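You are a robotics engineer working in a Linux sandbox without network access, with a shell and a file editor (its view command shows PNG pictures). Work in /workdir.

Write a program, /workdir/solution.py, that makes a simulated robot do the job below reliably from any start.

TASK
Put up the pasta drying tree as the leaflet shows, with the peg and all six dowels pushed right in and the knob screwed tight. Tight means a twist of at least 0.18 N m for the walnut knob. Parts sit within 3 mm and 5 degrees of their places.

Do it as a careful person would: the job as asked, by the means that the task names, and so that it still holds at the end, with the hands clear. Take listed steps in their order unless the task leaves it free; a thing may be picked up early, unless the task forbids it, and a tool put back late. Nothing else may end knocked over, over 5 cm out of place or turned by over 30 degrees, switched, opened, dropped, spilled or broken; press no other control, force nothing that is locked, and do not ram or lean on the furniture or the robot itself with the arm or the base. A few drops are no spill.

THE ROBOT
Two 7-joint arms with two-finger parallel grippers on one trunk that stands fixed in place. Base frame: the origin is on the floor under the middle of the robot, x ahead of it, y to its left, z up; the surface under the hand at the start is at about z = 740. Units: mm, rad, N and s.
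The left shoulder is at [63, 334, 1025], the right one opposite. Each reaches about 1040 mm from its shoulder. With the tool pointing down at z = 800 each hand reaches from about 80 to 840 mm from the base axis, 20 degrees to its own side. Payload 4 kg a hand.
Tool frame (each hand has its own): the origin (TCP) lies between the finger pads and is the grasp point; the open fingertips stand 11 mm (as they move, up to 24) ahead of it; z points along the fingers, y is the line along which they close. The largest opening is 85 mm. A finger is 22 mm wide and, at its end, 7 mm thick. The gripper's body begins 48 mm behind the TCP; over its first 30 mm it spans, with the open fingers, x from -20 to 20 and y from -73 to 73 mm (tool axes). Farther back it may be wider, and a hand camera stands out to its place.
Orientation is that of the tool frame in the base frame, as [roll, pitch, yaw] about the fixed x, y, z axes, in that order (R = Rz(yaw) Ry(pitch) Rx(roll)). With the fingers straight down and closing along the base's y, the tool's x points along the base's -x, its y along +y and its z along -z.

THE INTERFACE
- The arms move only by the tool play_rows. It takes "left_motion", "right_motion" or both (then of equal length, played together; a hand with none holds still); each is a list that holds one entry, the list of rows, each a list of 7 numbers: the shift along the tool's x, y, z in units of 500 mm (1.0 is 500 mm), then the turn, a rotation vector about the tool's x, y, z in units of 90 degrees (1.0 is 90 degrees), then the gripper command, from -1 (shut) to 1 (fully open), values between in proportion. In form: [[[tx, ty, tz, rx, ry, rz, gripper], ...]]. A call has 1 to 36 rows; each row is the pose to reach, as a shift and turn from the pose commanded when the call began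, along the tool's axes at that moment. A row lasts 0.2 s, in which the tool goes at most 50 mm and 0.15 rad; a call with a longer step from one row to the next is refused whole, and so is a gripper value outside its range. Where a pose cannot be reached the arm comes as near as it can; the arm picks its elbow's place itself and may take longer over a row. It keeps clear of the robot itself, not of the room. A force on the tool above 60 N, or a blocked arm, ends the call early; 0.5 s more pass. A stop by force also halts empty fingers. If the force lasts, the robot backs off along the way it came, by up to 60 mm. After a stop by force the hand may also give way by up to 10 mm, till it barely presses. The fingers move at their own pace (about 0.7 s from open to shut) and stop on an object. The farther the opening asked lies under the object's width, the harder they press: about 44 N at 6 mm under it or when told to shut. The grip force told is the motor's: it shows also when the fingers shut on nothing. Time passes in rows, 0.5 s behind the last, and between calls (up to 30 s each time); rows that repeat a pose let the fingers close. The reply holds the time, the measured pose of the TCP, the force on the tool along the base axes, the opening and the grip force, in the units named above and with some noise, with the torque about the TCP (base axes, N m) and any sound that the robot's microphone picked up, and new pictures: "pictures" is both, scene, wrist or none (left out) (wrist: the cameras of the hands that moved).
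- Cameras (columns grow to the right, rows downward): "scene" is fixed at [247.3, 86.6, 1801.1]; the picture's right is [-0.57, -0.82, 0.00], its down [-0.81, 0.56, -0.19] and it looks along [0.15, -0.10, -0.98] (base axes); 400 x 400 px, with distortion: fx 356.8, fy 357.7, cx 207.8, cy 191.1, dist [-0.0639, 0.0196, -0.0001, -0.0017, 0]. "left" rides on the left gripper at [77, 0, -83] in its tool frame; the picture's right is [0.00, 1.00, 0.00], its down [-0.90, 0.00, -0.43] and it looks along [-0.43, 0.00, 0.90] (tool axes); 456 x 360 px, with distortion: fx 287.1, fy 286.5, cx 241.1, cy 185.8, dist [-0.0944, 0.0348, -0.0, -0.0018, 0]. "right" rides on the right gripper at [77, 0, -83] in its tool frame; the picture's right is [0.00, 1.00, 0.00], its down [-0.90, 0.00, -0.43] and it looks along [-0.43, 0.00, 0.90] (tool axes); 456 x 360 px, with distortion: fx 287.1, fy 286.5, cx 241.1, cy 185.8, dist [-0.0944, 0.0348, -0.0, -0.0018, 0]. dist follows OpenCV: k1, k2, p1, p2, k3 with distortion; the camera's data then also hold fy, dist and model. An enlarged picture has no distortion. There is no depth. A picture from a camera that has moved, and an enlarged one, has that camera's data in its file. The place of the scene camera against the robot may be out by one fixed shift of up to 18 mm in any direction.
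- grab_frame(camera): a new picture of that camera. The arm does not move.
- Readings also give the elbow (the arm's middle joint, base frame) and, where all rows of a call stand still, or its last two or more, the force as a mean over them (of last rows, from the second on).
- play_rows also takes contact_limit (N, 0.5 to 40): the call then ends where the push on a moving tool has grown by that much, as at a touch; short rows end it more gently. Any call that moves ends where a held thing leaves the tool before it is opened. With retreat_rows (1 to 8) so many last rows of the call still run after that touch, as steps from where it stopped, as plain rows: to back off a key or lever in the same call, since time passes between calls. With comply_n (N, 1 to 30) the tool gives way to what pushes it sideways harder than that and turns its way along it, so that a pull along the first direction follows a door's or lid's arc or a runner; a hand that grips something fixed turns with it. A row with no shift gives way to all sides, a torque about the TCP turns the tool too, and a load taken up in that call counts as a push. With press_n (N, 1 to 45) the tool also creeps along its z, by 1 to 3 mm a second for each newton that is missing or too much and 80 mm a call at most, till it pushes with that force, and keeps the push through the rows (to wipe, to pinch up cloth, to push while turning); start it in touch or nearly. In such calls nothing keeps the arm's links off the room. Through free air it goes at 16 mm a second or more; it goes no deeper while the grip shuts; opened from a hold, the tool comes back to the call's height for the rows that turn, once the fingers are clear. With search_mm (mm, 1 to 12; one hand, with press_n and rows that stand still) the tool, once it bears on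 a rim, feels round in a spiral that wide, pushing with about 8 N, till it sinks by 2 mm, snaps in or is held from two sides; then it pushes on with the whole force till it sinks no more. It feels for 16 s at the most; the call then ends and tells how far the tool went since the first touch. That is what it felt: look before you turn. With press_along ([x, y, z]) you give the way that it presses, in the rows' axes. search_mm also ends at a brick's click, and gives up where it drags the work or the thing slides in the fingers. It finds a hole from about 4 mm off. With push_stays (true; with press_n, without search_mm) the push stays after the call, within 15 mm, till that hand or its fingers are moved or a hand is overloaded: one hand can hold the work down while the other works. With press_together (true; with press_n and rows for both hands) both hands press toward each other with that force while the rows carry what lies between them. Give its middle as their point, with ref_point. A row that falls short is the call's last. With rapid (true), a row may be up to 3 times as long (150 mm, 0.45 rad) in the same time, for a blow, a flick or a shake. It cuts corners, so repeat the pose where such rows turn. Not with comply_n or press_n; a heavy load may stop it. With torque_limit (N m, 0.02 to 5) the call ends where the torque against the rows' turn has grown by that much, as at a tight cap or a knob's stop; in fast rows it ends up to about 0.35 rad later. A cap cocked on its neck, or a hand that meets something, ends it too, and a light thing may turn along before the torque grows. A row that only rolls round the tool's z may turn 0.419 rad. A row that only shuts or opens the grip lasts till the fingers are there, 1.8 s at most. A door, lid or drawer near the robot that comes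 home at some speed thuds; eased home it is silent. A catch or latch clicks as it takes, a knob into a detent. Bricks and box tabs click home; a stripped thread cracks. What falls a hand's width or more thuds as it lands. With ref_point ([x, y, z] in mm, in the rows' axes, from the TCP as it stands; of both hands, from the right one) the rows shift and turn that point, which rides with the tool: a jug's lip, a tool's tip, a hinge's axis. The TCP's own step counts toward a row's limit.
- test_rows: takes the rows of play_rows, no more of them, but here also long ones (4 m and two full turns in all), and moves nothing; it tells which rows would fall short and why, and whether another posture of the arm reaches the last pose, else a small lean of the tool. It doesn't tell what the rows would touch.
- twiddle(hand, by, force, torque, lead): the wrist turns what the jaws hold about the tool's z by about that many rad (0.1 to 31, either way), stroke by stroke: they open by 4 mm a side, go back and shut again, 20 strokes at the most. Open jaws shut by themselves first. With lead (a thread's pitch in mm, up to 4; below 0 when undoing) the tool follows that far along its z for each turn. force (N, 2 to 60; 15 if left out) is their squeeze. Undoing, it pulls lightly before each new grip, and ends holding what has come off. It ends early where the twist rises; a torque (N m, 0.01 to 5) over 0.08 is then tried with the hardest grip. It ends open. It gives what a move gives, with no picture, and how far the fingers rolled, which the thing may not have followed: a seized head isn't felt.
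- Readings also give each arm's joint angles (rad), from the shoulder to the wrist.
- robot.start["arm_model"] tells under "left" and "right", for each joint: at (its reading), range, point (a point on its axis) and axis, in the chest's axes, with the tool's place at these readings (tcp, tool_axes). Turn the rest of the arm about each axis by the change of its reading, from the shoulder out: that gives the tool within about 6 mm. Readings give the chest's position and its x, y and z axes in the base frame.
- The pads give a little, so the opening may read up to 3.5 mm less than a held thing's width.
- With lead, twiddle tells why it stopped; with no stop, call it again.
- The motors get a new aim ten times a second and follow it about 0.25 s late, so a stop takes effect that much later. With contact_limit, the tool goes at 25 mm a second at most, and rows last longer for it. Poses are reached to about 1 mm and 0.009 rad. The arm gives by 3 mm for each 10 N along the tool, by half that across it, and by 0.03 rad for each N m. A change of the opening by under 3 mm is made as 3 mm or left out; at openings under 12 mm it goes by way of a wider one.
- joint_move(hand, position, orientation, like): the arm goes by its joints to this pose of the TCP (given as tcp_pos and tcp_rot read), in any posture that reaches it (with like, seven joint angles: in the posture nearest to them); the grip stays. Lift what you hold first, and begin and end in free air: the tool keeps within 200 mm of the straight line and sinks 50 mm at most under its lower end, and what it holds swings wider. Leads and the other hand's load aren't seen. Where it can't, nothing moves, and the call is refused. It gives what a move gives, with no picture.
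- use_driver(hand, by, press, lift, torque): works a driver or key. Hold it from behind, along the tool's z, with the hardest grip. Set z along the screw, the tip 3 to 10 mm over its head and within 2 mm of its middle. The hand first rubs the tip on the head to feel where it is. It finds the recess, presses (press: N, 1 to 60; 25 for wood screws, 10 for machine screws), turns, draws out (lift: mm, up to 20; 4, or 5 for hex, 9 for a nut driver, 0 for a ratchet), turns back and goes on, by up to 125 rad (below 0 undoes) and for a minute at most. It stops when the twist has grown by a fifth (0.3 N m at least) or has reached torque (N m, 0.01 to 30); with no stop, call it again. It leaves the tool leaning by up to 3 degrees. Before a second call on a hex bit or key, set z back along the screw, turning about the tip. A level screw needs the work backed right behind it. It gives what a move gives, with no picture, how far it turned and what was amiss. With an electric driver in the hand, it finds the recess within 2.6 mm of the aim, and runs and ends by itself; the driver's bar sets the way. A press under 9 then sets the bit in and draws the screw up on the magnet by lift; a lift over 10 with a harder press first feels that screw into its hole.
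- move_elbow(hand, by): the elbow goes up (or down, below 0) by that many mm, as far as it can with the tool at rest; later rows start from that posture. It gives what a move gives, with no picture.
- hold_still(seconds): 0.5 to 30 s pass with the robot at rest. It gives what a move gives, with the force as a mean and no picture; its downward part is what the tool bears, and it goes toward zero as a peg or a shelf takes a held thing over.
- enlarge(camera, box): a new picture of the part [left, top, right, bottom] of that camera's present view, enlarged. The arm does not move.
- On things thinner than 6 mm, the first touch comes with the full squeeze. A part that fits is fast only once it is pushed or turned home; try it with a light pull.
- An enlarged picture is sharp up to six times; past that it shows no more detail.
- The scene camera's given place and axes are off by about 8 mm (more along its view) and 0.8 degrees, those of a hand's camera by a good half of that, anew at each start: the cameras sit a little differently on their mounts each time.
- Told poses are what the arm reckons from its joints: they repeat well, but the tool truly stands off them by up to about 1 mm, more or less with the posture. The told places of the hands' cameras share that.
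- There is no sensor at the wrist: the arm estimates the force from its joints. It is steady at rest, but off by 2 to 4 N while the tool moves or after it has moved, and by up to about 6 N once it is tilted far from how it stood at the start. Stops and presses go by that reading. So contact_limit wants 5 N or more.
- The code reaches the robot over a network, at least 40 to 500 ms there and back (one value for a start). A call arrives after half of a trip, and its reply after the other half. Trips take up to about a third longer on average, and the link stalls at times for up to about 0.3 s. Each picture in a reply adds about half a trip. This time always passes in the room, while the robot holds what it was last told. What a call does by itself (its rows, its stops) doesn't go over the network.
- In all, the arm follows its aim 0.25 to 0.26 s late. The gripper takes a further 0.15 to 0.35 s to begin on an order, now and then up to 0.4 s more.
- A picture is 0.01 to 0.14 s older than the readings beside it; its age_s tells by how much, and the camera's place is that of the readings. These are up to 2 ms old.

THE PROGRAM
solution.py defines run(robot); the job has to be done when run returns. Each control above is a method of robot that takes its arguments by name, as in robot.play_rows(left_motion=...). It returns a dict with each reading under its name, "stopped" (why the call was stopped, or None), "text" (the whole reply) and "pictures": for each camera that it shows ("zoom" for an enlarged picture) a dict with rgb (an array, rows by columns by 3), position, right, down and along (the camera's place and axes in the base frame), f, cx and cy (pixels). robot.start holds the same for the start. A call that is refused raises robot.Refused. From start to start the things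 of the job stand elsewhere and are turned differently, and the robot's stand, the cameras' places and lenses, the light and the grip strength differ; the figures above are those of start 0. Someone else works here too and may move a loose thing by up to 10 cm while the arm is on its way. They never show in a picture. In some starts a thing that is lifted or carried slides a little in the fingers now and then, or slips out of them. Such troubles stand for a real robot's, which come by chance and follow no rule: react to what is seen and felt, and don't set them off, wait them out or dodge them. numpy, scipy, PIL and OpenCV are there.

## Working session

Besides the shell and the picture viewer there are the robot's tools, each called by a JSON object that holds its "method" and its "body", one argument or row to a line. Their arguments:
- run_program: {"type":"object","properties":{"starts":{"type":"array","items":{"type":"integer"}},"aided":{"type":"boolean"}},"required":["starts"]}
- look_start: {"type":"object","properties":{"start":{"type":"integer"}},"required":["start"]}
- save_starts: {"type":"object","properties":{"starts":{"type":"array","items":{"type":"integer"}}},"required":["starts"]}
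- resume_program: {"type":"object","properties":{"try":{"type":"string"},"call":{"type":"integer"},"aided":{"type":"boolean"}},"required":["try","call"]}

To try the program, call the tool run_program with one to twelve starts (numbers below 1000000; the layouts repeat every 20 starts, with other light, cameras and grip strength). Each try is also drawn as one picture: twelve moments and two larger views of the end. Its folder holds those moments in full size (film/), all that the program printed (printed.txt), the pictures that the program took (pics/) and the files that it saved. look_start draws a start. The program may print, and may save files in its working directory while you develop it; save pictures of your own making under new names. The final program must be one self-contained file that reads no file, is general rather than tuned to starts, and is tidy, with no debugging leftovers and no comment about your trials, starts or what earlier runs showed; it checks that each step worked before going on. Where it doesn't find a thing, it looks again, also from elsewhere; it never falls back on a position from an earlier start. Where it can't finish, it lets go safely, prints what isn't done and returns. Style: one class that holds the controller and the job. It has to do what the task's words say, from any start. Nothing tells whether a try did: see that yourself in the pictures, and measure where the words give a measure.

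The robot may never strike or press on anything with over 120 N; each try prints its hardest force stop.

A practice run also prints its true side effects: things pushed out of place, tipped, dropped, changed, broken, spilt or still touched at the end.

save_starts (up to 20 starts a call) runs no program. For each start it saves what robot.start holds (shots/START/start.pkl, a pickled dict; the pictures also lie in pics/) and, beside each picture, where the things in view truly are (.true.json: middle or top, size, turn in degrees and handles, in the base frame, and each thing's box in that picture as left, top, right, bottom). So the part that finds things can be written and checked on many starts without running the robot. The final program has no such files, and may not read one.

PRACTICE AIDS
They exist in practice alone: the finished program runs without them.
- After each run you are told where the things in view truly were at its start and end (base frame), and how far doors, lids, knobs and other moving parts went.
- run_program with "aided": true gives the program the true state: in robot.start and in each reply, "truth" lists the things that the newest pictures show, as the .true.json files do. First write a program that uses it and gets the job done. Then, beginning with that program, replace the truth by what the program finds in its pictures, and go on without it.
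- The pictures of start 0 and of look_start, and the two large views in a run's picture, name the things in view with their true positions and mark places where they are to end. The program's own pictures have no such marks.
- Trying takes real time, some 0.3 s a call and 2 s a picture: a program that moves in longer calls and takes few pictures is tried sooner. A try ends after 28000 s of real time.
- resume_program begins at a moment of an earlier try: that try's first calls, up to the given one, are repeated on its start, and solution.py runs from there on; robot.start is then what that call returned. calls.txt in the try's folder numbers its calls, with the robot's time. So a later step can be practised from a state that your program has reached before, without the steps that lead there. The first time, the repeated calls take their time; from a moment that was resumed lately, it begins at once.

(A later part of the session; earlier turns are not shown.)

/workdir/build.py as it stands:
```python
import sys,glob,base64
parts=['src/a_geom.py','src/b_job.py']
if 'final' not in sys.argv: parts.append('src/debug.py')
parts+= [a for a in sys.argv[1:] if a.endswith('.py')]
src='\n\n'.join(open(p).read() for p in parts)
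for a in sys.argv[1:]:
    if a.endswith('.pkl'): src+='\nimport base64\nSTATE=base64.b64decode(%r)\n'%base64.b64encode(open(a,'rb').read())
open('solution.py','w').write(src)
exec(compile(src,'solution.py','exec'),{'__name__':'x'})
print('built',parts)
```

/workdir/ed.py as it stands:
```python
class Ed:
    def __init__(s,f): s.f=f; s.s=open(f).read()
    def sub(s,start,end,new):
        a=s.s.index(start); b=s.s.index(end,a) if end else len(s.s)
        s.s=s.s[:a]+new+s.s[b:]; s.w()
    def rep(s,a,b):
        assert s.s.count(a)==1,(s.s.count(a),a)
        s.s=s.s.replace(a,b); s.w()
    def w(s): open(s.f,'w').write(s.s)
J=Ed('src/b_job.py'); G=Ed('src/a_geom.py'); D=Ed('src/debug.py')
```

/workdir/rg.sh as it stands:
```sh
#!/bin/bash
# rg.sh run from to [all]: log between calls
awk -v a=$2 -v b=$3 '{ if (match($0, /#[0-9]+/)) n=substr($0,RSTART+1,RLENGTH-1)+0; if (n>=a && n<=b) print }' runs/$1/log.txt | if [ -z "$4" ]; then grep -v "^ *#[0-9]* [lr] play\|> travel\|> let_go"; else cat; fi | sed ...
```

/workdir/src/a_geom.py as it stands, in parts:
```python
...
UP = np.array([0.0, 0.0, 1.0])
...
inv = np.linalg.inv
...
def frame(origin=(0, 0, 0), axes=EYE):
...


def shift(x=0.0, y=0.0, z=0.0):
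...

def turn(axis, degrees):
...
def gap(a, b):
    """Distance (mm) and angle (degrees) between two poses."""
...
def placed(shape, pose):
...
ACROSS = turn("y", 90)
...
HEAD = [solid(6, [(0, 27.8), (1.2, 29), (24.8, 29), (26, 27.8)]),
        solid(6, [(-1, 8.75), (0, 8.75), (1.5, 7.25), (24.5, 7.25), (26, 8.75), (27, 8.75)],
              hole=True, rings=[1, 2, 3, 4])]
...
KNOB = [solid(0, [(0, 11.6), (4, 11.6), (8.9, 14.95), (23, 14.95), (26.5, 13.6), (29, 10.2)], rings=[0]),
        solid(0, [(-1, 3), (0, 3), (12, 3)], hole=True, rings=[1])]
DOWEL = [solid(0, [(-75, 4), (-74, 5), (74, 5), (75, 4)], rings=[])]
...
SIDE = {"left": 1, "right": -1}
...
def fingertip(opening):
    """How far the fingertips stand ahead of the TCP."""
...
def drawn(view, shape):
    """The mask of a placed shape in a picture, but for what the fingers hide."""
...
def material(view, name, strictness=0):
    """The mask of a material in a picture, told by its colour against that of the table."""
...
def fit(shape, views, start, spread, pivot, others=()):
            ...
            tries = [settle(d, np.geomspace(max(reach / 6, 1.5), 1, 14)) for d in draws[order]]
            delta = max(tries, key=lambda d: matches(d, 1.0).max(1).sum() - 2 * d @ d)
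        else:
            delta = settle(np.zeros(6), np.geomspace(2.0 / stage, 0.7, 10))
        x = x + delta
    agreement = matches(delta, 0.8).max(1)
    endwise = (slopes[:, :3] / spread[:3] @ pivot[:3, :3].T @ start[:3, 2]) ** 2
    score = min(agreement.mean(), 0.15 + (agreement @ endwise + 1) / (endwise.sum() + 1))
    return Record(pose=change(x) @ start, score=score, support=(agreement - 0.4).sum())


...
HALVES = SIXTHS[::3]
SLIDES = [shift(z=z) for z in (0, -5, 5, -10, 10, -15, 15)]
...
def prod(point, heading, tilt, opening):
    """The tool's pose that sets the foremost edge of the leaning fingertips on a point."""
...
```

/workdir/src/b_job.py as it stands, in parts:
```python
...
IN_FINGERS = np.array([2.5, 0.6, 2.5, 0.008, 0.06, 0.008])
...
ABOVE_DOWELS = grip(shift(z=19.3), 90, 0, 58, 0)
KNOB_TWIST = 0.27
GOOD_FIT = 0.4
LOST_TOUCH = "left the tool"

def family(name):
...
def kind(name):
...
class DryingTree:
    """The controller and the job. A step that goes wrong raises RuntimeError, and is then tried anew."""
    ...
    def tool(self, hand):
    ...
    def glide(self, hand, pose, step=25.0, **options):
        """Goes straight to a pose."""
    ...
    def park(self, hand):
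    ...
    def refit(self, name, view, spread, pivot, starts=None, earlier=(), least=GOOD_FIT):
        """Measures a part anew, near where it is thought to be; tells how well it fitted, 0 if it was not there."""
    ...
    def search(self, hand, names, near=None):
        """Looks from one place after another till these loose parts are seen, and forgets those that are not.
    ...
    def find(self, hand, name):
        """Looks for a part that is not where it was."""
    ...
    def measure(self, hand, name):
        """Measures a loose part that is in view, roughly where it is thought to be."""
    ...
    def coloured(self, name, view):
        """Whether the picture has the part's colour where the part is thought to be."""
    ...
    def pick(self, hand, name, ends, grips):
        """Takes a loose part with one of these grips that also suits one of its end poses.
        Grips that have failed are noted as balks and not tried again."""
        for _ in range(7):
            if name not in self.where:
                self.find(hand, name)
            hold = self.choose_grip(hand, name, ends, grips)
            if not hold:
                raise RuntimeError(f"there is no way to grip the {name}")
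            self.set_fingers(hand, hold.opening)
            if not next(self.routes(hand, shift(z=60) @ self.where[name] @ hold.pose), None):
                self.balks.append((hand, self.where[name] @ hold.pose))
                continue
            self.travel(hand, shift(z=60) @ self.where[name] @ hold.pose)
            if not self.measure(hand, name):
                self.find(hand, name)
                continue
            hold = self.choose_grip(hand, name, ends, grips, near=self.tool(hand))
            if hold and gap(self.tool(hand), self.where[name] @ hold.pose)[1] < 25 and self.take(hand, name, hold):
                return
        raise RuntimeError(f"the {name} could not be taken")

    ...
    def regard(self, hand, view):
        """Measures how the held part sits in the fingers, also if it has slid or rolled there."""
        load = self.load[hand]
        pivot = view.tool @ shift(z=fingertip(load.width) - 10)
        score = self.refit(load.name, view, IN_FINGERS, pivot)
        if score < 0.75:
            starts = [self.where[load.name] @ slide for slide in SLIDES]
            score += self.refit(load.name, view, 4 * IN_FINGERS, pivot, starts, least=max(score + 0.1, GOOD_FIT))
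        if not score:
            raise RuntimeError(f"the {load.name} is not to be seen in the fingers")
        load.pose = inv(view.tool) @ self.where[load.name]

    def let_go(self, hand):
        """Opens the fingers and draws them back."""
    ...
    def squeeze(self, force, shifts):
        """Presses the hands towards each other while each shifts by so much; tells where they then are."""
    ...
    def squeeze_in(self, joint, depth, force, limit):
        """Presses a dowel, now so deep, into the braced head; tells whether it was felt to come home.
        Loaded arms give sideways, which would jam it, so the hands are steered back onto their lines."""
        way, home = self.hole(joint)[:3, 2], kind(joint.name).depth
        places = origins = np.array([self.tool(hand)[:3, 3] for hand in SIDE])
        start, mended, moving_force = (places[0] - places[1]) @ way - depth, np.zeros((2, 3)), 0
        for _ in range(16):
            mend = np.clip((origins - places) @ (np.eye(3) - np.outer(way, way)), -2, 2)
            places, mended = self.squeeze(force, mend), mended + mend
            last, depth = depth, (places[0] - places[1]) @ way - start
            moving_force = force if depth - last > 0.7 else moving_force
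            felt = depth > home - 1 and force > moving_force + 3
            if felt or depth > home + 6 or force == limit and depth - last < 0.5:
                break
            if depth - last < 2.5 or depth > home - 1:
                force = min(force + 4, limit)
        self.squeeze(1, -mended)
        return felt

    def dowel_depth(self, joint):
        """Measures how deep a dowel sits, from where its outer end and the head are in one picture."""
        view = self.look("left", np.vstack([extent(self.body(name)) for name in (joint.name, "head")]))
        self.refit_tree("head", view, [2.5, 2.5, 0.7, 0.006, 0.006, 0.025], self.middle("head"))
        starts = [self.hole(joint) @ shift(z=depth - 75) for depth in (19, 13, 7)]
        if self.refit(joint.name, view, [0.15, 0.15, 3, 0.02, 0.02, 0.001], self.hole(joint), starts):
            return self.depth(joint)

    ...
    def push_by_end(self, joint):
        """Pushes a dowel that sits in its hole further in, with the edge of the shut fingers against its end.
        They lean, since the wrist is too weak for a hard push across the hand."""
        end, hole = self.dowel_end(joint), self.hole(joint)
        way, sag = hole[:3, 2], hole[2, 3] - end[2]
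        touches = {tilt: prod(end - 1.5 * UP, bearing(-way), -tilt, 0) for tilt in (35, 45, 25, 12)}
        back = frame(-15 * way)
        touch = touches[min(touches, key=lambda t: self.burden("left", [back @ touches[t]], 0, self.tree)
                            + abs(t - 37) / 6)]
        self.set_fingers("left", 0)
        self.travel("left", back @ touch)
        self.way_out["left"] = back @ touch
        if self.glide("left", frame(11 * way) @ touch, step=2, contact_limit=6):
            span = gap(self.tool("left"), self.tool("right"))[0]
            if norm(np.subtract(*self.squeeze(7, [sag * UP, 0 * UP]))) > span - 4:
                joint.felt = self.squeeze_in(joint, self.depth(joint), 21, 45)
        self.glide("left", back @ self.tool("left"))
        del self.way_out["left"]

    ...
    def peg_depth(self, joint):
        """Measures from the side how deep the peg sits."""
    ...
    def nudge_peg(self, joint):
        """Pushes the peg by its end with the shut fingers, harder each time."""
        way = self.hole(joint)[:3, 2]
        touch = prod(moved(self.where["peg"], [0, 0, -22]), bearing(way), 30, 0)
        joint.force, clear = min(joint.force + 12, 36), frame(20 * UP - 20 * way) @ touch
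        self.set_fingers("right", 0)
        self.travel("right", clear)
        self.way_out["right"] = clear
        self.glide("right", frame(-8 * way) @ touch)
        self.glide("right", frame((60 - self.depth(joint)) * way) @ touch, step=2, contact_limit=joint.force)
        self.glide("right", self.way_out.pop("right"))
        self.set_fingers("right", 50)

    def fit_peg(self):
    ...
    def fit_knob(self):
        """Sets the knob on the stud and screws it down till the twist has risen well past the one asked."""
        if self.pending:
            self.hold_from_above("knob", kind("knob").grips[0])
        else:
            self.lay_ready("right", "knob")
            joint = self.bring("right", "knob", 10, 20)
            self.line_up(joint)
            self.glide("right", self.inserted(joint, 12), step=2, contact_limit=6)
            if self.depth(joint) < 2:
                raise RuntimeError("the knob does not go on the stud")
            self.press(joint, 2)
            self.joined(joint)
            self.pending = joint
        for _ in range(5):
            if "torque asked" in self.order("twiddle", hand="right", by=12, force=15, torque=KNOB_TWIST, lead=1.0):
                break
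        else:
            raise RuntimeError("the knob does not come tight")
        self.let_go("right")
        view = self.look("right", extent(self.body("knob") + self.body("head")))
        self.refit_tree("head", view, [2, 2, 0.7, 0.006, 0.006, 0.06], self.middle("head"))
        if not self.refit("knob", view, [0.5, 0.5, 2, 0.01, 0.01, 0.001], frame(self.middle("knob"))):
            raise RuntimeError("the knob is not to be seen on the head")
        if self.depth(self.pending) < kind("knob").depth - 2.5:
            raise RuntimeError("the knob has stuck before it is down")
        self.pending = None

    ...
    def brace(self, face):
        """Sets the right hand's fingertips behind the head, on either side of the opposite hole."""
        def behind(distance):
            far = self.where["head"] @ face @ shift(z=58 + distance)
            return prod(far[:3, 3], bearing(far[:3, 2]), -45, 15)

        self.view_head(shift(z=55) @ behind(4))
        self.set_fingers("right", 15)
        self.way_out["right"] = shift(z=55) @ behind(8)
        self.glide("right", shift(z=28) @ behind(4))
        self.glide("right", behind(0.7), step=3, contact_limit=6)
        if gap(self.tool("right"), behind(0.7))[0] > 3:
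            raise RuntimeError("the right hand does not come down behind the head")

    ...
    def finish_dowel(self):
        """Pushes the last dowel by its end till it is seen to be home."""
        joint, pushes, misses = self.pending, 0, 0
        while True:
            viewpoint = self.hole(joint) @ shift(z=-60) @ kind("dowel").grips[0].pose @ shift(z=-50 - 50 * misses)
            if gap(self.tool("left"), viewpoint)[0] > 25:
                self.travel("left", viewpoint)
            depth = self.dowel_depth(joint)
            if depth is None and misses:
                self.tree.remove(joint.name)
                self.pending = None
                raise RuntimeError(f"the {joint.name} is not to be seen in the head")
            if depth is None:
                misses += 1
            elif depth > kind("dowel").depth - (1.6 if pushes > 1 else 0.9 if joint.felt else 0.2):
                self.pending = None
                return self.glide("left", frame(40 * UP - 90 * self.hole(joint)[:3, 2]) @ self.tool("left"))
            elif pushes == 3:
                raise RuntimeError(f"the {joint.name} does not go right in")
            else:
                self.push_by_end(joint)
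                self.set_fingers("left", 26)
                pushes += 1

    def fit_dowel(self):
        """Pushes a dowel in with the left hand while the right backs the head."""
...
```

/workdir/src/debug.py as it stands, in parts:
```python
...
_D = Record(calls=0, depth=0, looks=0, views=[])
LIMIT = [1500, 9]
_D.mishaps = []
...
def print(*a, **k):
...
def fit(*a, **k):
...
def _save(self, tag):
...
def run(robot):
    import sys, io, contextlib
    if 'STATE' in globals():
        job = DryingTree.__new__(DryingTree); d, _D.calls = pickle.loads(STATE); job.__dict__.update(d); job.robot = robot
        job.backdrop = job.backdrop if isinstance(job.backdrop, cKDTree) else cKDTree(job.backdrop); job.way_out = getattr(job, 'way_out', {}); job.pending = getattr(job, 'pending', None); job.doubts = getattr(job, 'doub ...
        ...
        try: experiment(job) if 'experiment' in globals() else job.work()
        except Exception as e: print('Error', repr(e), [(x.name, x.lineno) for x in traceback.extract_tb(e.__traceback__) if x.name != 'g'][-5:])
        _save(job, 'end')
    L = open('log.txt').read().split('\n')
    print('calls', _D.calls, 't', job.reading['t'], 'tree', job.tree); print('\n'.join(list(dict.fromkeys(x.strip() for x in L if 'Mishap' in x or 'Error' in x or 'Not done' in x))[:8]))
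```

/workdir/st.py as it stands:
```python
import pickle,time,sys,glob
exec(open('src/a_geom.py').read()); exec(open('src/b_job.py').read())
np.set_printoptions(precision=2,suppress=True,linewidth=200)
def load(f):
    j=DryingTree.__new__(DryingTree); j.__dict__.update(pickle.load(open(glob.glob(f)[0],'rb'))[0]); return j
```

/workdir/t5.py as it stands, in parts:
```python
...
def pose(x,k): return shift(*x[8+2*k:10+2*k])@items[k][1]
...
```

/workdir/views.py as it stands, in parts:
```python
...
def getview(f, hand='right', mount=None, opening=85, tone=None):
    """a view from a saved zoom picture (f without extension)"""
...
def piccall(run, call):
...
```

View /workdir/view/a.png

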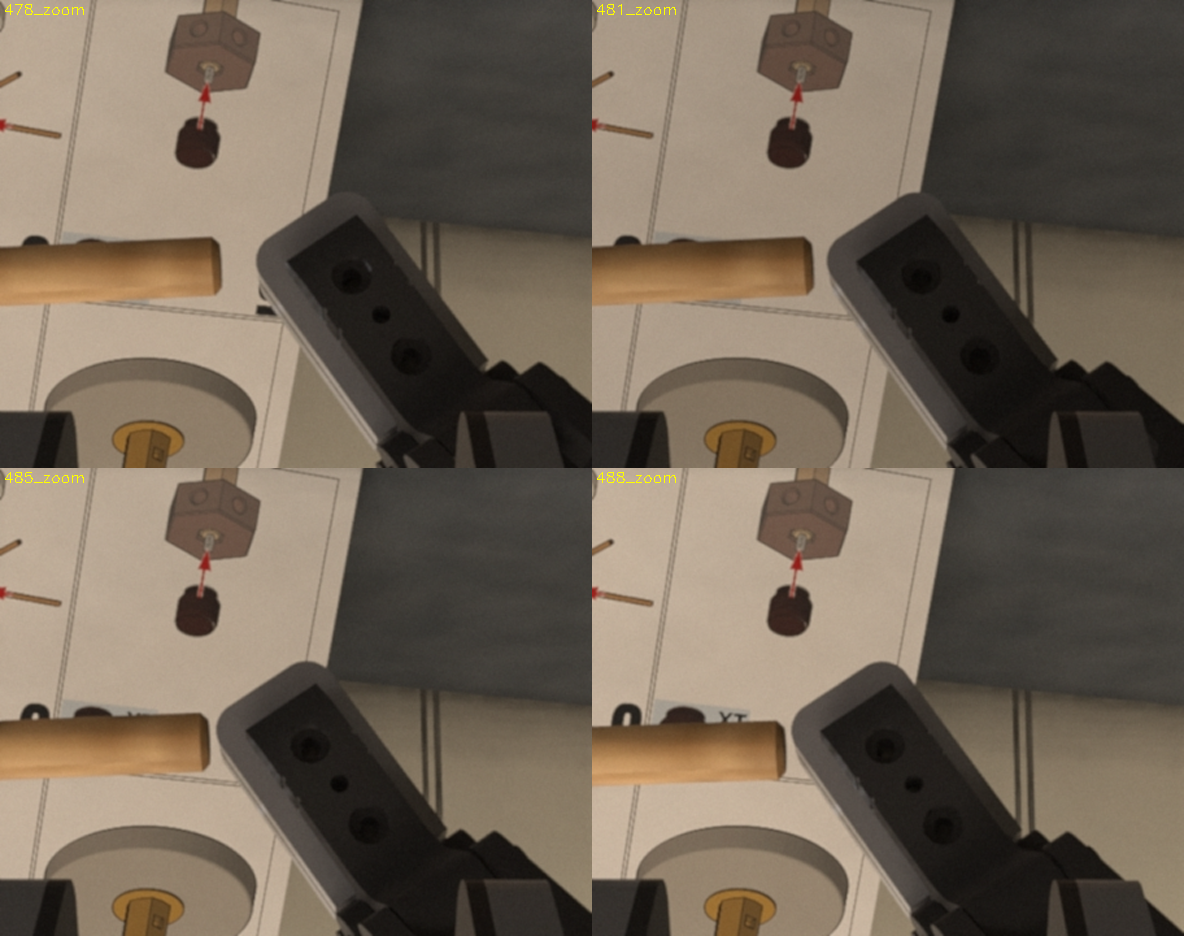

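```bash
cd /workdir && cat > pe.py <<'E'
import re,sys,glob
for f in sorted(glob.glob(sys.argv[1]+'/log.txt')):
    L=[l.strip() for l in open(f)]
    for i,t in enumerate(L):
        if t.startswith('> push_by_end'):
            k=next((k for k in range(i,len(L)) if L[k].startswith('fit') and 'dowel' in L[k]),None)
            m=re.search(r'at \[ *([-\d.]+) +([-\d.]+) +([-\d.]+)',L[k]); z=float(m.group(3))
            if 'False' in L[k]: continue
            s=[]
            for t2 in L[k+1:k+60]:
                if t2.startswith('fit'): break
                if "'contact_limit': 6" in t2: s.append('T' if 'TOUCH' in t2 else 'miss'); s.append(re.search(r'([\d.]+)\] F',t2).group(1))
                if t2.startswith('squeeze '): m=re.search(r'squeeze (\d+) .* L \[.*?([\d.]+) *\] R \[.*?([\d.]+) *\] FL',t2); s.append(m.group(1)+':'+m.group(2)[1:]+('' if float(m.group(3))>977.5 else 'R!'))
            print(f.split('/')[1][9:],L[k].split()[1],z,' '.join(s))
E
python3 pe.py 'runs/034_*' | cut -c1-150; python3 pe.py 'runs/033_*' | grep -c .;  python3 pe.py 'runs/033_*' | grep "miss\|R!" | cut -c1-150
```

```text
20 #245 966.7 T 976.9 7:80.6 21:78.8 25:80.4 25:81.4 25:80.3 29:81.1 33:80.4 1:81.
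20 #411 966.4 T 976.5 7:81.1 21:79.8 25:80.9 25:81.4 25:80.9 29:81.4 33:80.7 1:81.3
21 #385 966.7 T 976.3 7:81.2 21:80.2 25:81.4 25:81. 29:80.9 33:81. 37:81.5 1:81.1
21 #459 967.0 miss 976.5
21 #475 970.9 T 984.6 7:81.
21 #492 973.9 T 991.5 7:81.6 21:81.3 25:80.6 29:81.6 29:81.5 33:81.5 1:82.2
21 #567 967.6 T 978.4 7:81.5 21:80.9 25:80.7 25:81.7 29:81.2 33:81.4 1:81.5
22 #311 967.8 T 978.3 7:81.6 21:80.3 25:81.3 25:81.5 25:81.8 29:81.2 33:80.7 1:82.4
22 #387 968.0 T 979.4 7:81.7 21:79.9 25:80.9 29:81.6 29:81.5 33:82. 33:81.5 37:81.3 1:82.7
22 #412 969.2 T 980.2 7:81.8 21:80.4 25:80.8 1:82.3
22 #432 968.7 T 979.9 7:81.2 21:80.8 25:80. 1:82.6
22 #509 969.3 T 980.8 7:81.5 21:79.4 25:80.6 29:80.9 1:82.3
22 #585 967.8 T 977.9 7:80.7 21:79.3 25:79.3 29:81.1 29:80.4 33:80.8 37:80.3 1:81.6
23 #287 969.8 T 982.9 7:82.4 21:81.4 1:82.4
23 #458 968.1 T 978.7 7:81.3 21:80.6 25:80.8 29:81.4 29:81.3 33:80.9 37:81. 41:80.7 1:82.5
23 #535 967.3 T 976.8 7:81. 21:80.2 25:80.2 25:81.4 29:81.3 33:80.5 37:80.6 1:81.6
24 #261 968.3 T 981.1 7:81.5 21:80.7 25:81. 1:82.2
24 #333 967.5 T 978.1 7:81.4 21:80. 25:81.4 29:81.4 29:81.4 33:81.4R! 37:80.6R! 1:81.7
24 #464 967.3 T 977.2 7:81.7 21:82.3 1:81.5
24 #482 975.8 T 995.0 7:80.7 21:79.6 25:80.4 29:80.5 33:80.1 37:80.1 1:81.9
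24 #663 970.3 T 984.2 7:82.6 21:81.1 25:82.9 25:82.4 25:82.5 29:81.9 33:82.6 1:83.
25 #361 966.4 miss 976.6
25 #377 970.0 T 983.1 7:81.2 21:80.2 25:80.8 25:80.8 29:80.7 29:81.2 33:81.7 37:80.7 41:81.1 1:81.
25 #452 966.8 T 976.5 7:81.2 21:79.4 25:80.9 25:82.1 29:80.1 33:81.6 37:80.8 41:81.4 45:80.1R!
26 #330 968.2 T 979.7 7:80.6 21:80. 25:80.4 29:80.5 33:80.3 37:80.5 41:81.1 45:81.4 1:80.8
26 #406 967.5 T 978.6 7:81.2 21:79.2 25:80.7 29:81.6 1:81.4
27 #296 967.3 T 977.5 7:81.6 21:80.8 25:81.7 29:81.8 1:81.7
27 #469 967.8 T 979.2 7:81.7 21:80.9 25:81.5 29:81.1 29:81.8 33:81.6 1:82.2
28 #521 967.1 T 977.6 7:81.6 21:80.9 25:80.9 25:81.6 29:81.8 33:80.8 37:80.9 1:82.6
29 #480 967.6 T 978.0 7:82.1 21:80.8 25:82.3 25:81.9 29:81.8 1:82.1
29 #548 967.9 T 978.2 7:81.4 21:80. 25:81.3 25:81.7 29:81.8 33:80.6 1:82.
31 #220 968.6 T 980.2 7:80.8 21:79.5 21:80.9 25:80.9 29:80.7 33:80.3 37:80.3R! 41:80.R!
31 #346 968.3 T 979.9 7:81.4 21:79.9 25:80.9 29:81.4 1:81.9
31 #418 966.4 miss 975.8
31 #434 970.1 miss 983.6
31 #450 973.9 miss 991.5
31 #510 975.8 miss 994.4
31 #526 973.9 T 990.9 7:81. 21:79.1 25:80.6 25:81.1 29:80.8 33:80.7 1:81.3
36
16 #958 964.8 T 975.3 7:78.6 21:78.5 21:79. 25:78.5 29:78.1 33:79.4R! 37:78.2R! 1:79.1
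17 #788 966.1 miss 975.4
19 #989 966.8 miss 976.2
2 #752 965.9 miss 975.4
3 #842 967.1 miss 976.6
3 #858 970.5 miss 983.4
3 #874 973.9 T 991.0 7:81.5 21:80.6 25:80.5 25:81.6 29:81.1 33:81.5 37:81.3 41:81.4 45:82. 45:81.2 45:81.4 45:81.6 45:81.9R! 45:77.6R! 1:79.
```

```bash
cd /workdir && W=150 ./rg.sh 034_start22 520 530 | grep "fit\|depth"; python3 mont.py 3 0.6 runs/034_start22/o{524,446}.jpg $(ls runs/034_start22/o52[5-9].jpg) runs/034_start26/o324.jpg runs/034_start24/o476.jpg runs/034_start29/o377.jpg; python3 - <<'E'
from PIL import Image
im=Image.open('/workdir/view/a.png'); print(im.size)
E
sed -n 1,12p mont.py
```

```text
fit #524 head True score 0.85 at [381.1 -51.  969.9] moved [-0.3 -0.2  0.3] rot [-0.1  0.   0.3]
fit #524 dowel 4 False score 0.25 at [351.3  31.  969.5] moved [0. 0. 0.] rot [-0.  0. -0.]
fit #527 head True score 0.85 at [380.9 -51.  970.3] moved [-0.3 -0.   0.4] rot [-0.1  0.  -0. ]
fit #527 dowel 4 True score 0.89 at [352.1  29.6 969.9] moved [ 1.  -1.4  0.2] rot [0.2 0.1 0.2]
depth dowel 4 18.4
> fit_dowel() #529
(819, 432)
import cv2,glob,sys,numpy as np,os
def mont(files,out='view/a.png',cols=4,scale=1.0):
    ims=[]
    for f in files:
        i=cv2.imread(f) if isinstance(f,str) else f
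        i=cv2.resize(i,(int(456*scale),int(360*scale)),interpolation=cv2.INTER_CUBIC if scale>1 else cv2.INTER_AREA)
        if isinstance(f,str): cv2.putText(i,os.path.basename(f)[:-4],(3,14),0,0.5,(0,255,255),1)
        ims.append(i)
    while len(ims)%cols: ims.append(np.zeros_like(ims[0]))
    cv2.imwrite(out,np.vstack([np.hstack(ims[r:r+cols]) for r in range(0,len(ims),cols)]))
if __name__=='__main__':
    mont(sys.argv[3:],cols=int(sys.argv[1]),scale=float(sys.argv[2]))
```

```bash
cd /workdir && python3 mont.py 3 1.0 runs/034_start22/o{524,446,527}.jpg runs/034_start26/o324.jpg runs/034_start24/o476.jpg runs/034_start29/o377.jpg
```

```text
(no output)
```

View /workdir/view/a.png

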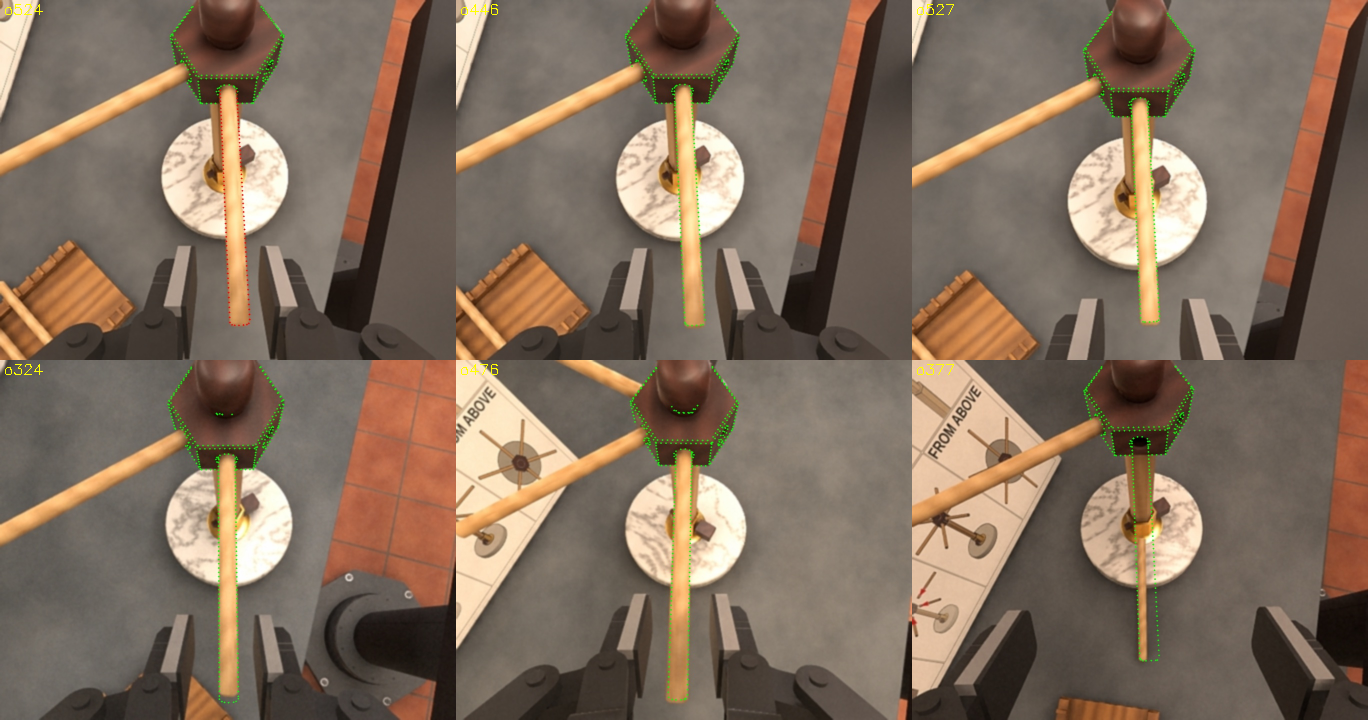

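```bash
cd /workdir && cat > t14.py <<'E'
from views import *
def state(run,call):
    fs=sorted(glob.glob(run+'/state_*fit_dowel.pkl')); return load([f for f in fs if int(f.split('state_')[1][:3])<=call][-1])
def logline(run,call,name):
    import re
    for l in open(run+'/log.txt'):
        if l.strip().startswith('fit #%d %s'%(call,name)): return np.array(re.search(r'at \[(.*?)\]',l).group(1).split(),float)
def case(s,call):
    run='runs/034_start%d'%s; j=state(run,call)
    v=getview(piccall(run,call),'left',j.mount['left'],26,j.table_tone['left'])
    h=logline(run,call,'head')
    best=max((fit(HEAD,[v],frame(h-13*UP)@turn('z',a),[1,1,.5,.004,.004,.05],frame(h),[placed(KNOB,frame(h+13*UP))]) for a in (104,107)),key=lambda r:r.support)
    hole=best.pose@shift(29,0,13)@turn('y',-90)
    return j,v,best.pose,hole
if __name__=='__main__':
  for s,c in ((22,524),(22,446),(22,527),(26,324),(24,476),(29,377),(29,316),(31,460)):
    j,v,head,hole=case(s,c); out=[]
    for d in (19,15,11,7):
        r=fit(DOWEL,[v],hole@shift(z=d-75),[0.15,0.15,3,0.02,0.02,0.001],hole,[placed(HEAD,head)])
        m=drawn(v,placed(DOWEL,r.pose))
        out.append('d%.1f s%.2f u%.0f c%.2f'%((inv(hole)@r.pose)[2,3]+75,r.score,r.support,material(v,'beech',-1)[m].mean()))
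    print(s,c,' | '.join(out))
E
python3 t14.py
```

```text
22 524 d18.2 s0.78 u56 c0.65 | d17.2 s0.91 u60 c0.67 | d12.7 s0.22 u54 c0.65 | d8.7 s0.22 u53 c0.63
22 446 d17.4 s0.88 u57 c0.64 | d17.3 s0.91 u60 c0.64 | d12.5 s0.23 u54 c0.64 | d8.5 s0.24 u53 c0.62
22 527 d18.6 s0.89 u55 c0.54 | d17.2 s0.90 u58 c0.55 | d12.4 s0.25 u52 c0.54 | d8.5 s0.24 u51 c0.53
26 324 d17.2 s0.93 u62 c0.86 | d16.7 s0.94 u63 c0.86 | d10.3 s0.61 u59 c0.84 | d7.4 s0.56 u58 c0.84
24 476 d18.2 s0.41 u40 c0.84 | d15.4 s0.47 u39 c0.85 | d11.2 s0.45 u40 c0.88 | d6.7 s0.75 u43 c0.90
29 377 d20.4 s0.51 u12 c0.40 | d15.9 s0.28 u10 c0.39 | d12.0 s0.28 u5 c0.38 | d7.4 s0.29 u6 c0.38
29 316 d19.2 s0.33 u2 c0.32 | d12.5 s0.43 u4 c0.31 | d10.3 s0.44 u5 c0.31 | d8.4 s0.43 u4 c0.31
31 460 d18.8 s0.24 u39 c0.88 | d14.5 s0.45 u41 c0.88 | d11.0 s0.43 u43 c0.90 | d6.3 s0.69 u45 c0.93
```

```bash
cd /workdir && cat > t15.py <<'E'
from t14 import *
import re
for s in range(20,32):
    run='runs/034_start%d'%s; L=[l.strip() for l in open(run+'/log.txt')]; out=[]
    for i,t in enumerate(L):
        if t.startswith('> start_dowel'): out.append('|')
        if t.startswith('depth dowel') and L[i-1].startswith('fit') and 'dowel' in L[i-1]:
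            c=int(L[i-1].split()[1][1:]); j,v,head,hole=case(s,c)
            R=[fit(DOWEL,[v],hole@shift(z=d-75),[0.15,0.15,1.5,0.02,0.02,0.001],hole,[placed(HEAD,head)]) for d in np.arange(20,4,-1.5)]
            r=max(R,key=lambda r:r.support)
            out.append('%s>%.1f'%(t.split()[-1],(inv(hole)@r.pose)[2,3]+75)+('(%.2f)'%r.score if r.score<.8 else ''))
    print(s,' '.join(out),flush=True)
E
time python3 t15.py
```

```text
20 | 7.3>7.1 19.2>19.3 | 19.6>19.5 | 19.4>19.4 | 7.2>7.0 19.3>20.0 | 19.3>19.1 | 19.8>20.1
21 | 19.3>19.1 | 7.9>8.1 19.5>19.8 | 8.9>8.9 7.5>7.6 6.9>7.4 19.7>20.1 | 7.6>7.8 18.9>19.3 | 19.6>19.9 | 19.1>19.3
22 | 7.2>7.2 19.7>20.1 | 7.2>7.6 16.8>16.3 17.0>16.2 17.0>17.3 16.9>17.2 18.4>17.0 | 7.5>7.6 19.7>19.3 | 19.6>19.9 | 19.5>19.8 | 19.7>19.7
23 | 19.0>19.4 | 18.7>18.9 19.0>20.0 | 18.9>19.2 | 18.8>18.9 | 7.3>7.5 19.3>19.6 | 7.5>6.9 18.7>18.7
24 | 18.8>19.0 18.8>18.9 | 6.8>7.1 19.2>19.4 | 8.0>8.1 6.5>5.6(0.78) 18.9>19.1 | 19.1>19.2 | 19.3>20.0 | 7.0>8.3 19.6>19.0
25 | 19.0>19.2 | 7.7>8.1 6.1>6.1 18.6>18.6 | 7.6>7.5 19.1>18.6 | 19.2>19.0 | 19.5>19.7 | 19.1>19.4
26 | 19.5>19.8 | 13.4>16.5 19.8>20.0 | 15.5>15.4 19.8>19.9 | 19.5>19.3 | 19.1>18.9 | 19.7>19.9
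27 | 18.8>18.9 | 10.7>10.8 19.4>19.1 | 19.3>19.6 | 19.0>19.1 | 7.4>7.7 19.6>19.8 | 19.6>19.4
28 | 19.6>19.7 | 19.7>20.1 | 19.3>19.3 | 19.6>19.8 | 7.2>7.4 19.1>19.1 | 19.1>19.4
29 | 19.1>19.2 | 8.5>16.8(0.26) 20.5>20.4(0.51) | 19.2>19.1 | 7.7>7.8 19.0>19.8 | 6.8>6.7 19.8>18.8 | 19.0>19.1
30 | 19.7>19.7 | 19.6>19.4(0.79) | 19.5>19.7 | 19.4>19.7 | 19.3>19.7 | 20.1>20.3
31 | 11.9>11.7 19.8>19.2(0.78) | 13.4>13.3 19.0>18.9 | 7.4>7.7 6.2>6.4 6.2>6.4 5.0>5.0(0.79) 6.1>5.1 6.3>6.4 20.0>20.2 | 19.2>19.8 | 19.1>19.2 | 19.3>19.7
real	0m47.309s
user	0m47.096s
sys	0m0.287s
```

```bash
cd /workdir && cat > t16.py <<'E'
from t14 import *
run='runs/034_start29'; j=state(run,307)
v=getview(piccall(run,307),'left',j.mount['left'],9.6,j.table_tone['left'])
v.tool=frame([479.3,143.8,983.6],v.tool); print(v.tool, v.camera[:3,3], (v.tool@j.mount['left'])[:3,3])
start=frame((486.1,114.3,969.7))@turn('z',106-180+0.3)@ACROSS
pivot=v.tool@shift(z=fingertip(10)-10)
head=placed(HEAD,frame((516,6.6,956.6))@turn('z',106))
for a in (0,-8,8,-16,16,-24,24):
    out=[]
    for sl in (0,-8,8,-16,16):
        s=pivot@turn('y',a)@inv(pivot)@start@shift(z=sl)
        r=fit(DOWEL,[v],s,2*IN_FINGERS,pivot,[head]); e=inv(start)@r.pose
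        out.append('%.2f/%.0f a%.0f z%.0f'%(r.score,r.support,np.degrees(np.arcsin(r.pose[2,2])),e[2,3]))
    print(a,' | '.join(out))
E
time python3 t16.py
```

```text
[[  0.22  -0.96   0.15 479.3 ]
 [ -0.78  -0.26  -0.56 143.8 ]
 [  0.58   0.01  -0.81 983.6 ]
 [  0.     0.     0.     1.  ]] [ 481.94  136.27 1092.14] [ 482.01  135.15 1092.52]
0 0.32/45 a-11 z2 | 0.50/14 a3 z-7 | 0.43/6 a0 z7 | 0.60/21 a1 z-18 | 0.44/44 a-10 z16
-8 0.28/48 a-12 z1 | 0.84/56 a-12 z-3 | 0.63/42 a-10 z13 | 0.46/41 a-12 z-13 | 0.61/46 a-12 z16
8 0.40/-0 a5 z3 | 0.47/9 a10 z-9 | 0.63/41 a-7 z11 | 0.52/15 a10 z-14 | 0.41/1 a11 z15
-16 0.85/59 a-14 z-1 | 0.44/42 a-15 z-11 | 0.33/50 a-15 z5 | 0.37/36 a-14 z-16 | 0.31/45 a-13 z15
16 0.33/-1 a14 z-0 | 0.41/2 a12 z-4 | 0.42/4 a14 z8 | 0.53/15 a13 z-14 | 0.43/4 a16 z15
-24 0.36/46 a-16 z-3 | 0.40/43 a-17 z-10 | 0.29/50 a-16 z5 | 0.52/23 a-22 z-18 | 0.27/46 a-16 z13
24 0.43/4 a20 z-0 | 0.45/7 a20 z-6 | 0.43/5 a19 z8 | 0.40/8 a20 z-12 | 0.42/2 a20 z15
real	0m1.515s
user	0m1.641s
sys	0m0.048s
```

```bash
cd /workdir && cat > /tmp/e.py <<'E'
from ed import *
G.rep("support=(agreement - 0.4).sum())","support=(score - 0.4) * len(agreement))")
J.sub("        if score < 0.75:\n            starts = [self.where[load.name] @ slide","        load.pose = inv(view.tool)",'''        if score < 0.75:
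            starts = [pivot @ turn("y", angle) @ inv(pivot) @ self.where[load.name] @ slide
                      for angle in range(-21, 22, 7) for slide in SLIDES[:5]]
            score = self.refit(load.name, view, 2 * IN_FINGERS, pivot, starts, least=score + 0.1) or score
        if score < (GOOD_FIT if load.name == "peg" else SURE_FIT):
            raise RuntimeError(f"the {load.name} is not to be seen in the fingers")
''')
J.rep("        score = self.refit(load.name, view, IN_FINGERS, pivot)\n","        score = self.refit(load.name, view, IN_FINGERS, pivot)\n")
J.rep("GOOD_FIT = 0.4\n","GOOD_FIT, SURE_FIT = 0.4, 0.58\n")
J.rep("least=score + 0.1) or score","least=max(score + 0.1, GOOD_FIT)) or score")
J.rep('''        starts = [self.hole(joint) @ shift(z=depth - 75) for depth in (19, 13, 7)]
        if self.refit(joint.name, view, [0.15, 0.15, 3, 0.02, 0.02, 0.001], self.hole(joint), starts):
            return self.depth(joint)''','''        starts = [self.hole(joint) @ shift(z=depth - 75) for depth in np.arange(20, 4, -1.5)]
        score = self.refit(joint.name, view, [0.15, 0.15, 1.5, 0.025, 0.025, 0.001], self.hole(joint), starts)
        return self.depth(joint) if score > SURE_FIT and self.coloured(joint.name, view) else None''')
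J.rep("prod(end - 1.5 * UP,","prod(end + 0.7 * UP,")
J.sub('''        """Presses a dowel, now so deep''','''    def dowel_depth(''','''        """Presses a dowel, now so deep, into the braced head; tells whether it was felt to come home under
        a force greater than any that it has had before. Loaded arms give sideways, which would jam it, so the
        hands are steered back onto their lines; friction keeps the right one at its height."""
        way, home = self.hole(joint)[:3, 2], kind(joint.name).depth
        places = origins = np.array([self.tool(hand)[:3, 3] for hand in SIDE])
        start, mended = (places[0] - places[1]) @ way - depth, np.zeros((2, 3))
        for _ in range(16):
            mend = np.clip((origins - places) @ (np.eye(3) - np.outer(way, way)), -2, 2) * [[1, 1, 1], [1, 1, 0]]
            places, mended = self.squeeze(force, mend), mended + mend
            last, depth = depth, (places[0] - places[1]) @ way - start - 0.04 * (force - 7)
            joint.force = max(force, joint.force) if depth - last > 0.7 else joint.force
            felt = depth > home - 1 and force > joint.force + 3
            if felt or depth > home + 6 or force == limit and depth - last < 0.5:
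                break
            if depth - last < 2.5 or depth > home - 1:
                force = min(force + 4, limit)
        joint.force = max(force, joint.force)
        self.squeeze(1, -mended)
        return felt

''')
J.rep("(1.6 if pushes > 1 else 0.9 if joint.felt else 0.2)","(1.4 if joint.force == HARD_PUSH else 0.8 if joint.felt else 0.2)")
J.rep("self.squeeze_in(joint, self.depth(joint), 21, 45)","self.squeeze_in(joint, self.depth(joint), 21, HARD_PUSH)")
J.rep("KNOB_TWIST = 0.27\n","KNOB_TWIST, HARD_PUSH = 0.27, 45\n")
J.rep('''        self.glide("right", self.way_out.pop("right"))

    def fit_foot''','''        self.let_go("right")

    def fit_foot''')
J.rep('''        self.way_out["right"] = shift(z=55) @ behind(8)''','''        self.way_out["right"] = behind(4) @ shift(z=-60)''')
J.rep('''        for _ in range(7):
            if name not in self.where:
                self.find(hand, name)
            hold =''','''        for attempt in range(7):
            if name not in self.where:
                self.find(hand, name)
            hold =''')
J.rep('''            if not self.measure(hand, name):
                self.find''','''            if not self.measure(hand, name):
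                self.upset.update([family(name)] if attempt else [])
                self.find''')
D.rep("        except Exception as e: print('Error'","""        except Exception as e: print('Error'""")
D.rep("        _save(job, 'end')\n","""        _save(job, 'end')
        if PEG_CHECK and 'peg' in job.tree:
            try:
                m = min((h @ shift(-15.5, 0, 47) @ ACROSS for h in HALVES), key=lambda m: gap(job.where['foot'] @ m, job.where['peg'])[1])
                print('Error? no: final peg depth %.1f' % job.peg_depth(Record(name='peg', host='foot', mouth=m))); job.park('right')
            except Exception as e: print('Error in peg check', repr(e))
""")
D.rep("LIMIT = [","PEG_CHECK = True\nLIMIT = [")
E
python3 /tmp/e.py; W=170 ./rg.sh 034_start25 30 84 | grep -v "> travel" | head -50
```

```text
foot #30 True 0.96 [513.15  -1.98 741.07] 96.2
foot #34 True 0.89 [518.27  -0.5  743.14] 96.0
mount [ 1.48 -2.72  1.89] [ 0.11  0.2  -0.06] foot [517.16  -3.27 740.  ] -143.9
> set_foot() #34
> carry(right, foot, .., ..) #34
> pick(right, foot, .., ..) #34
fit #38 foot True score 0.94 at [517.6  -3.3 766.1] moved [ 0.4 -0.   0.1] rot [-0.  -0.1  0.1]
fit #38 foot True score 0.94 at [517.6  -3.3 766.1] moved [ 0. -0.  0.] rot [-0. -0.  0.]
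fit #42 foot False score 0.14 at [517.6  -3.3 766.1] moved [0. 0. 0.] rot [ 0. -0. -0.]
fit #47 foot True score 0.21 at [513.8  -2.1 766.2] moved [-3.7  1.2  0.1] rot [-0.  -0.1 -1.5]
fit #47 foot False score 0.22 at [513.8  -2.1 766.2] moved [0. 0. 0.] rot [-0. -0. -0.]
> search(right, .., ..) #47
seen #51 {'foot': [574.0, 11.0, 766.0]}
> study(right, ..) #51
fit #55 foot True score 0.91 at [576.6   8.2 766.3] moved [ 2.2 -2.4  0.3] rot [-0.  -0.   1.8]
fit #55 foot True score 0.91 at [576.6   8.2 766.3] moved [ 0. -0.  0.] rot [-0.  -0.   0.1]
fit #59 foot True score 0.90 at [576.9   8.1 766.2] moved [ 0.3 -0.1 -0.1] rot [-0.  -0.1  0. ]
> put_down(right, [517.2  -3.3 740. ]) #61
> calibrate(left) #67
foot #70 True 0.85 [511.48  -1.14 743.44] -65.4
foot #73 True 0.82 [514.3   -8.19 743.51] -65.5
foot #77 True 0.94 [517.38  -4.14 746.85] -65.5
foot #81 True 0.91 [520.77   0.82 744.44] -65.4
mount [-0.89  3.92  6.59] [ 0.38 -0.02 -0.14] foot [517.19  -3.08 740.  ] -5.3
#83 l join [290.0, 420.5, 1249.9] F[0.7, 0.3, 0.3] T[-0.23, 0.05, -0.05] op 85.2/0 {'like': [-2.54, 0.16, -2.42, 1.3, 0.12, 1.96, 1.21], 'got': [-2.37, 0.16, -2.19, 1.28,
!! the foot's cross hole does not look towards the right hand
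Mishap: the foot's cross hole does not look towards the right hand. #84
> take_stock() #84
> free_hands() #84
> survey() #84
> search(left, ..) #84
```

```bash
cd /workdir && cat > e12.py <<'E'
_sqi = DryingTree.squeeze_in
def _weak(self, joint, depth, force, limit):
    return _sqi(self, joint, depth, 9, 9) and False if limit < 40 else _sqi(self, joint, depth, force, limit)
DryingTree.squeeze_in = _weak
E
python3 build.py e12.py
```

```text
built ['src/a_geom.py', 'src/b_job.py', 'src/debug.py', 'e12.py']
```

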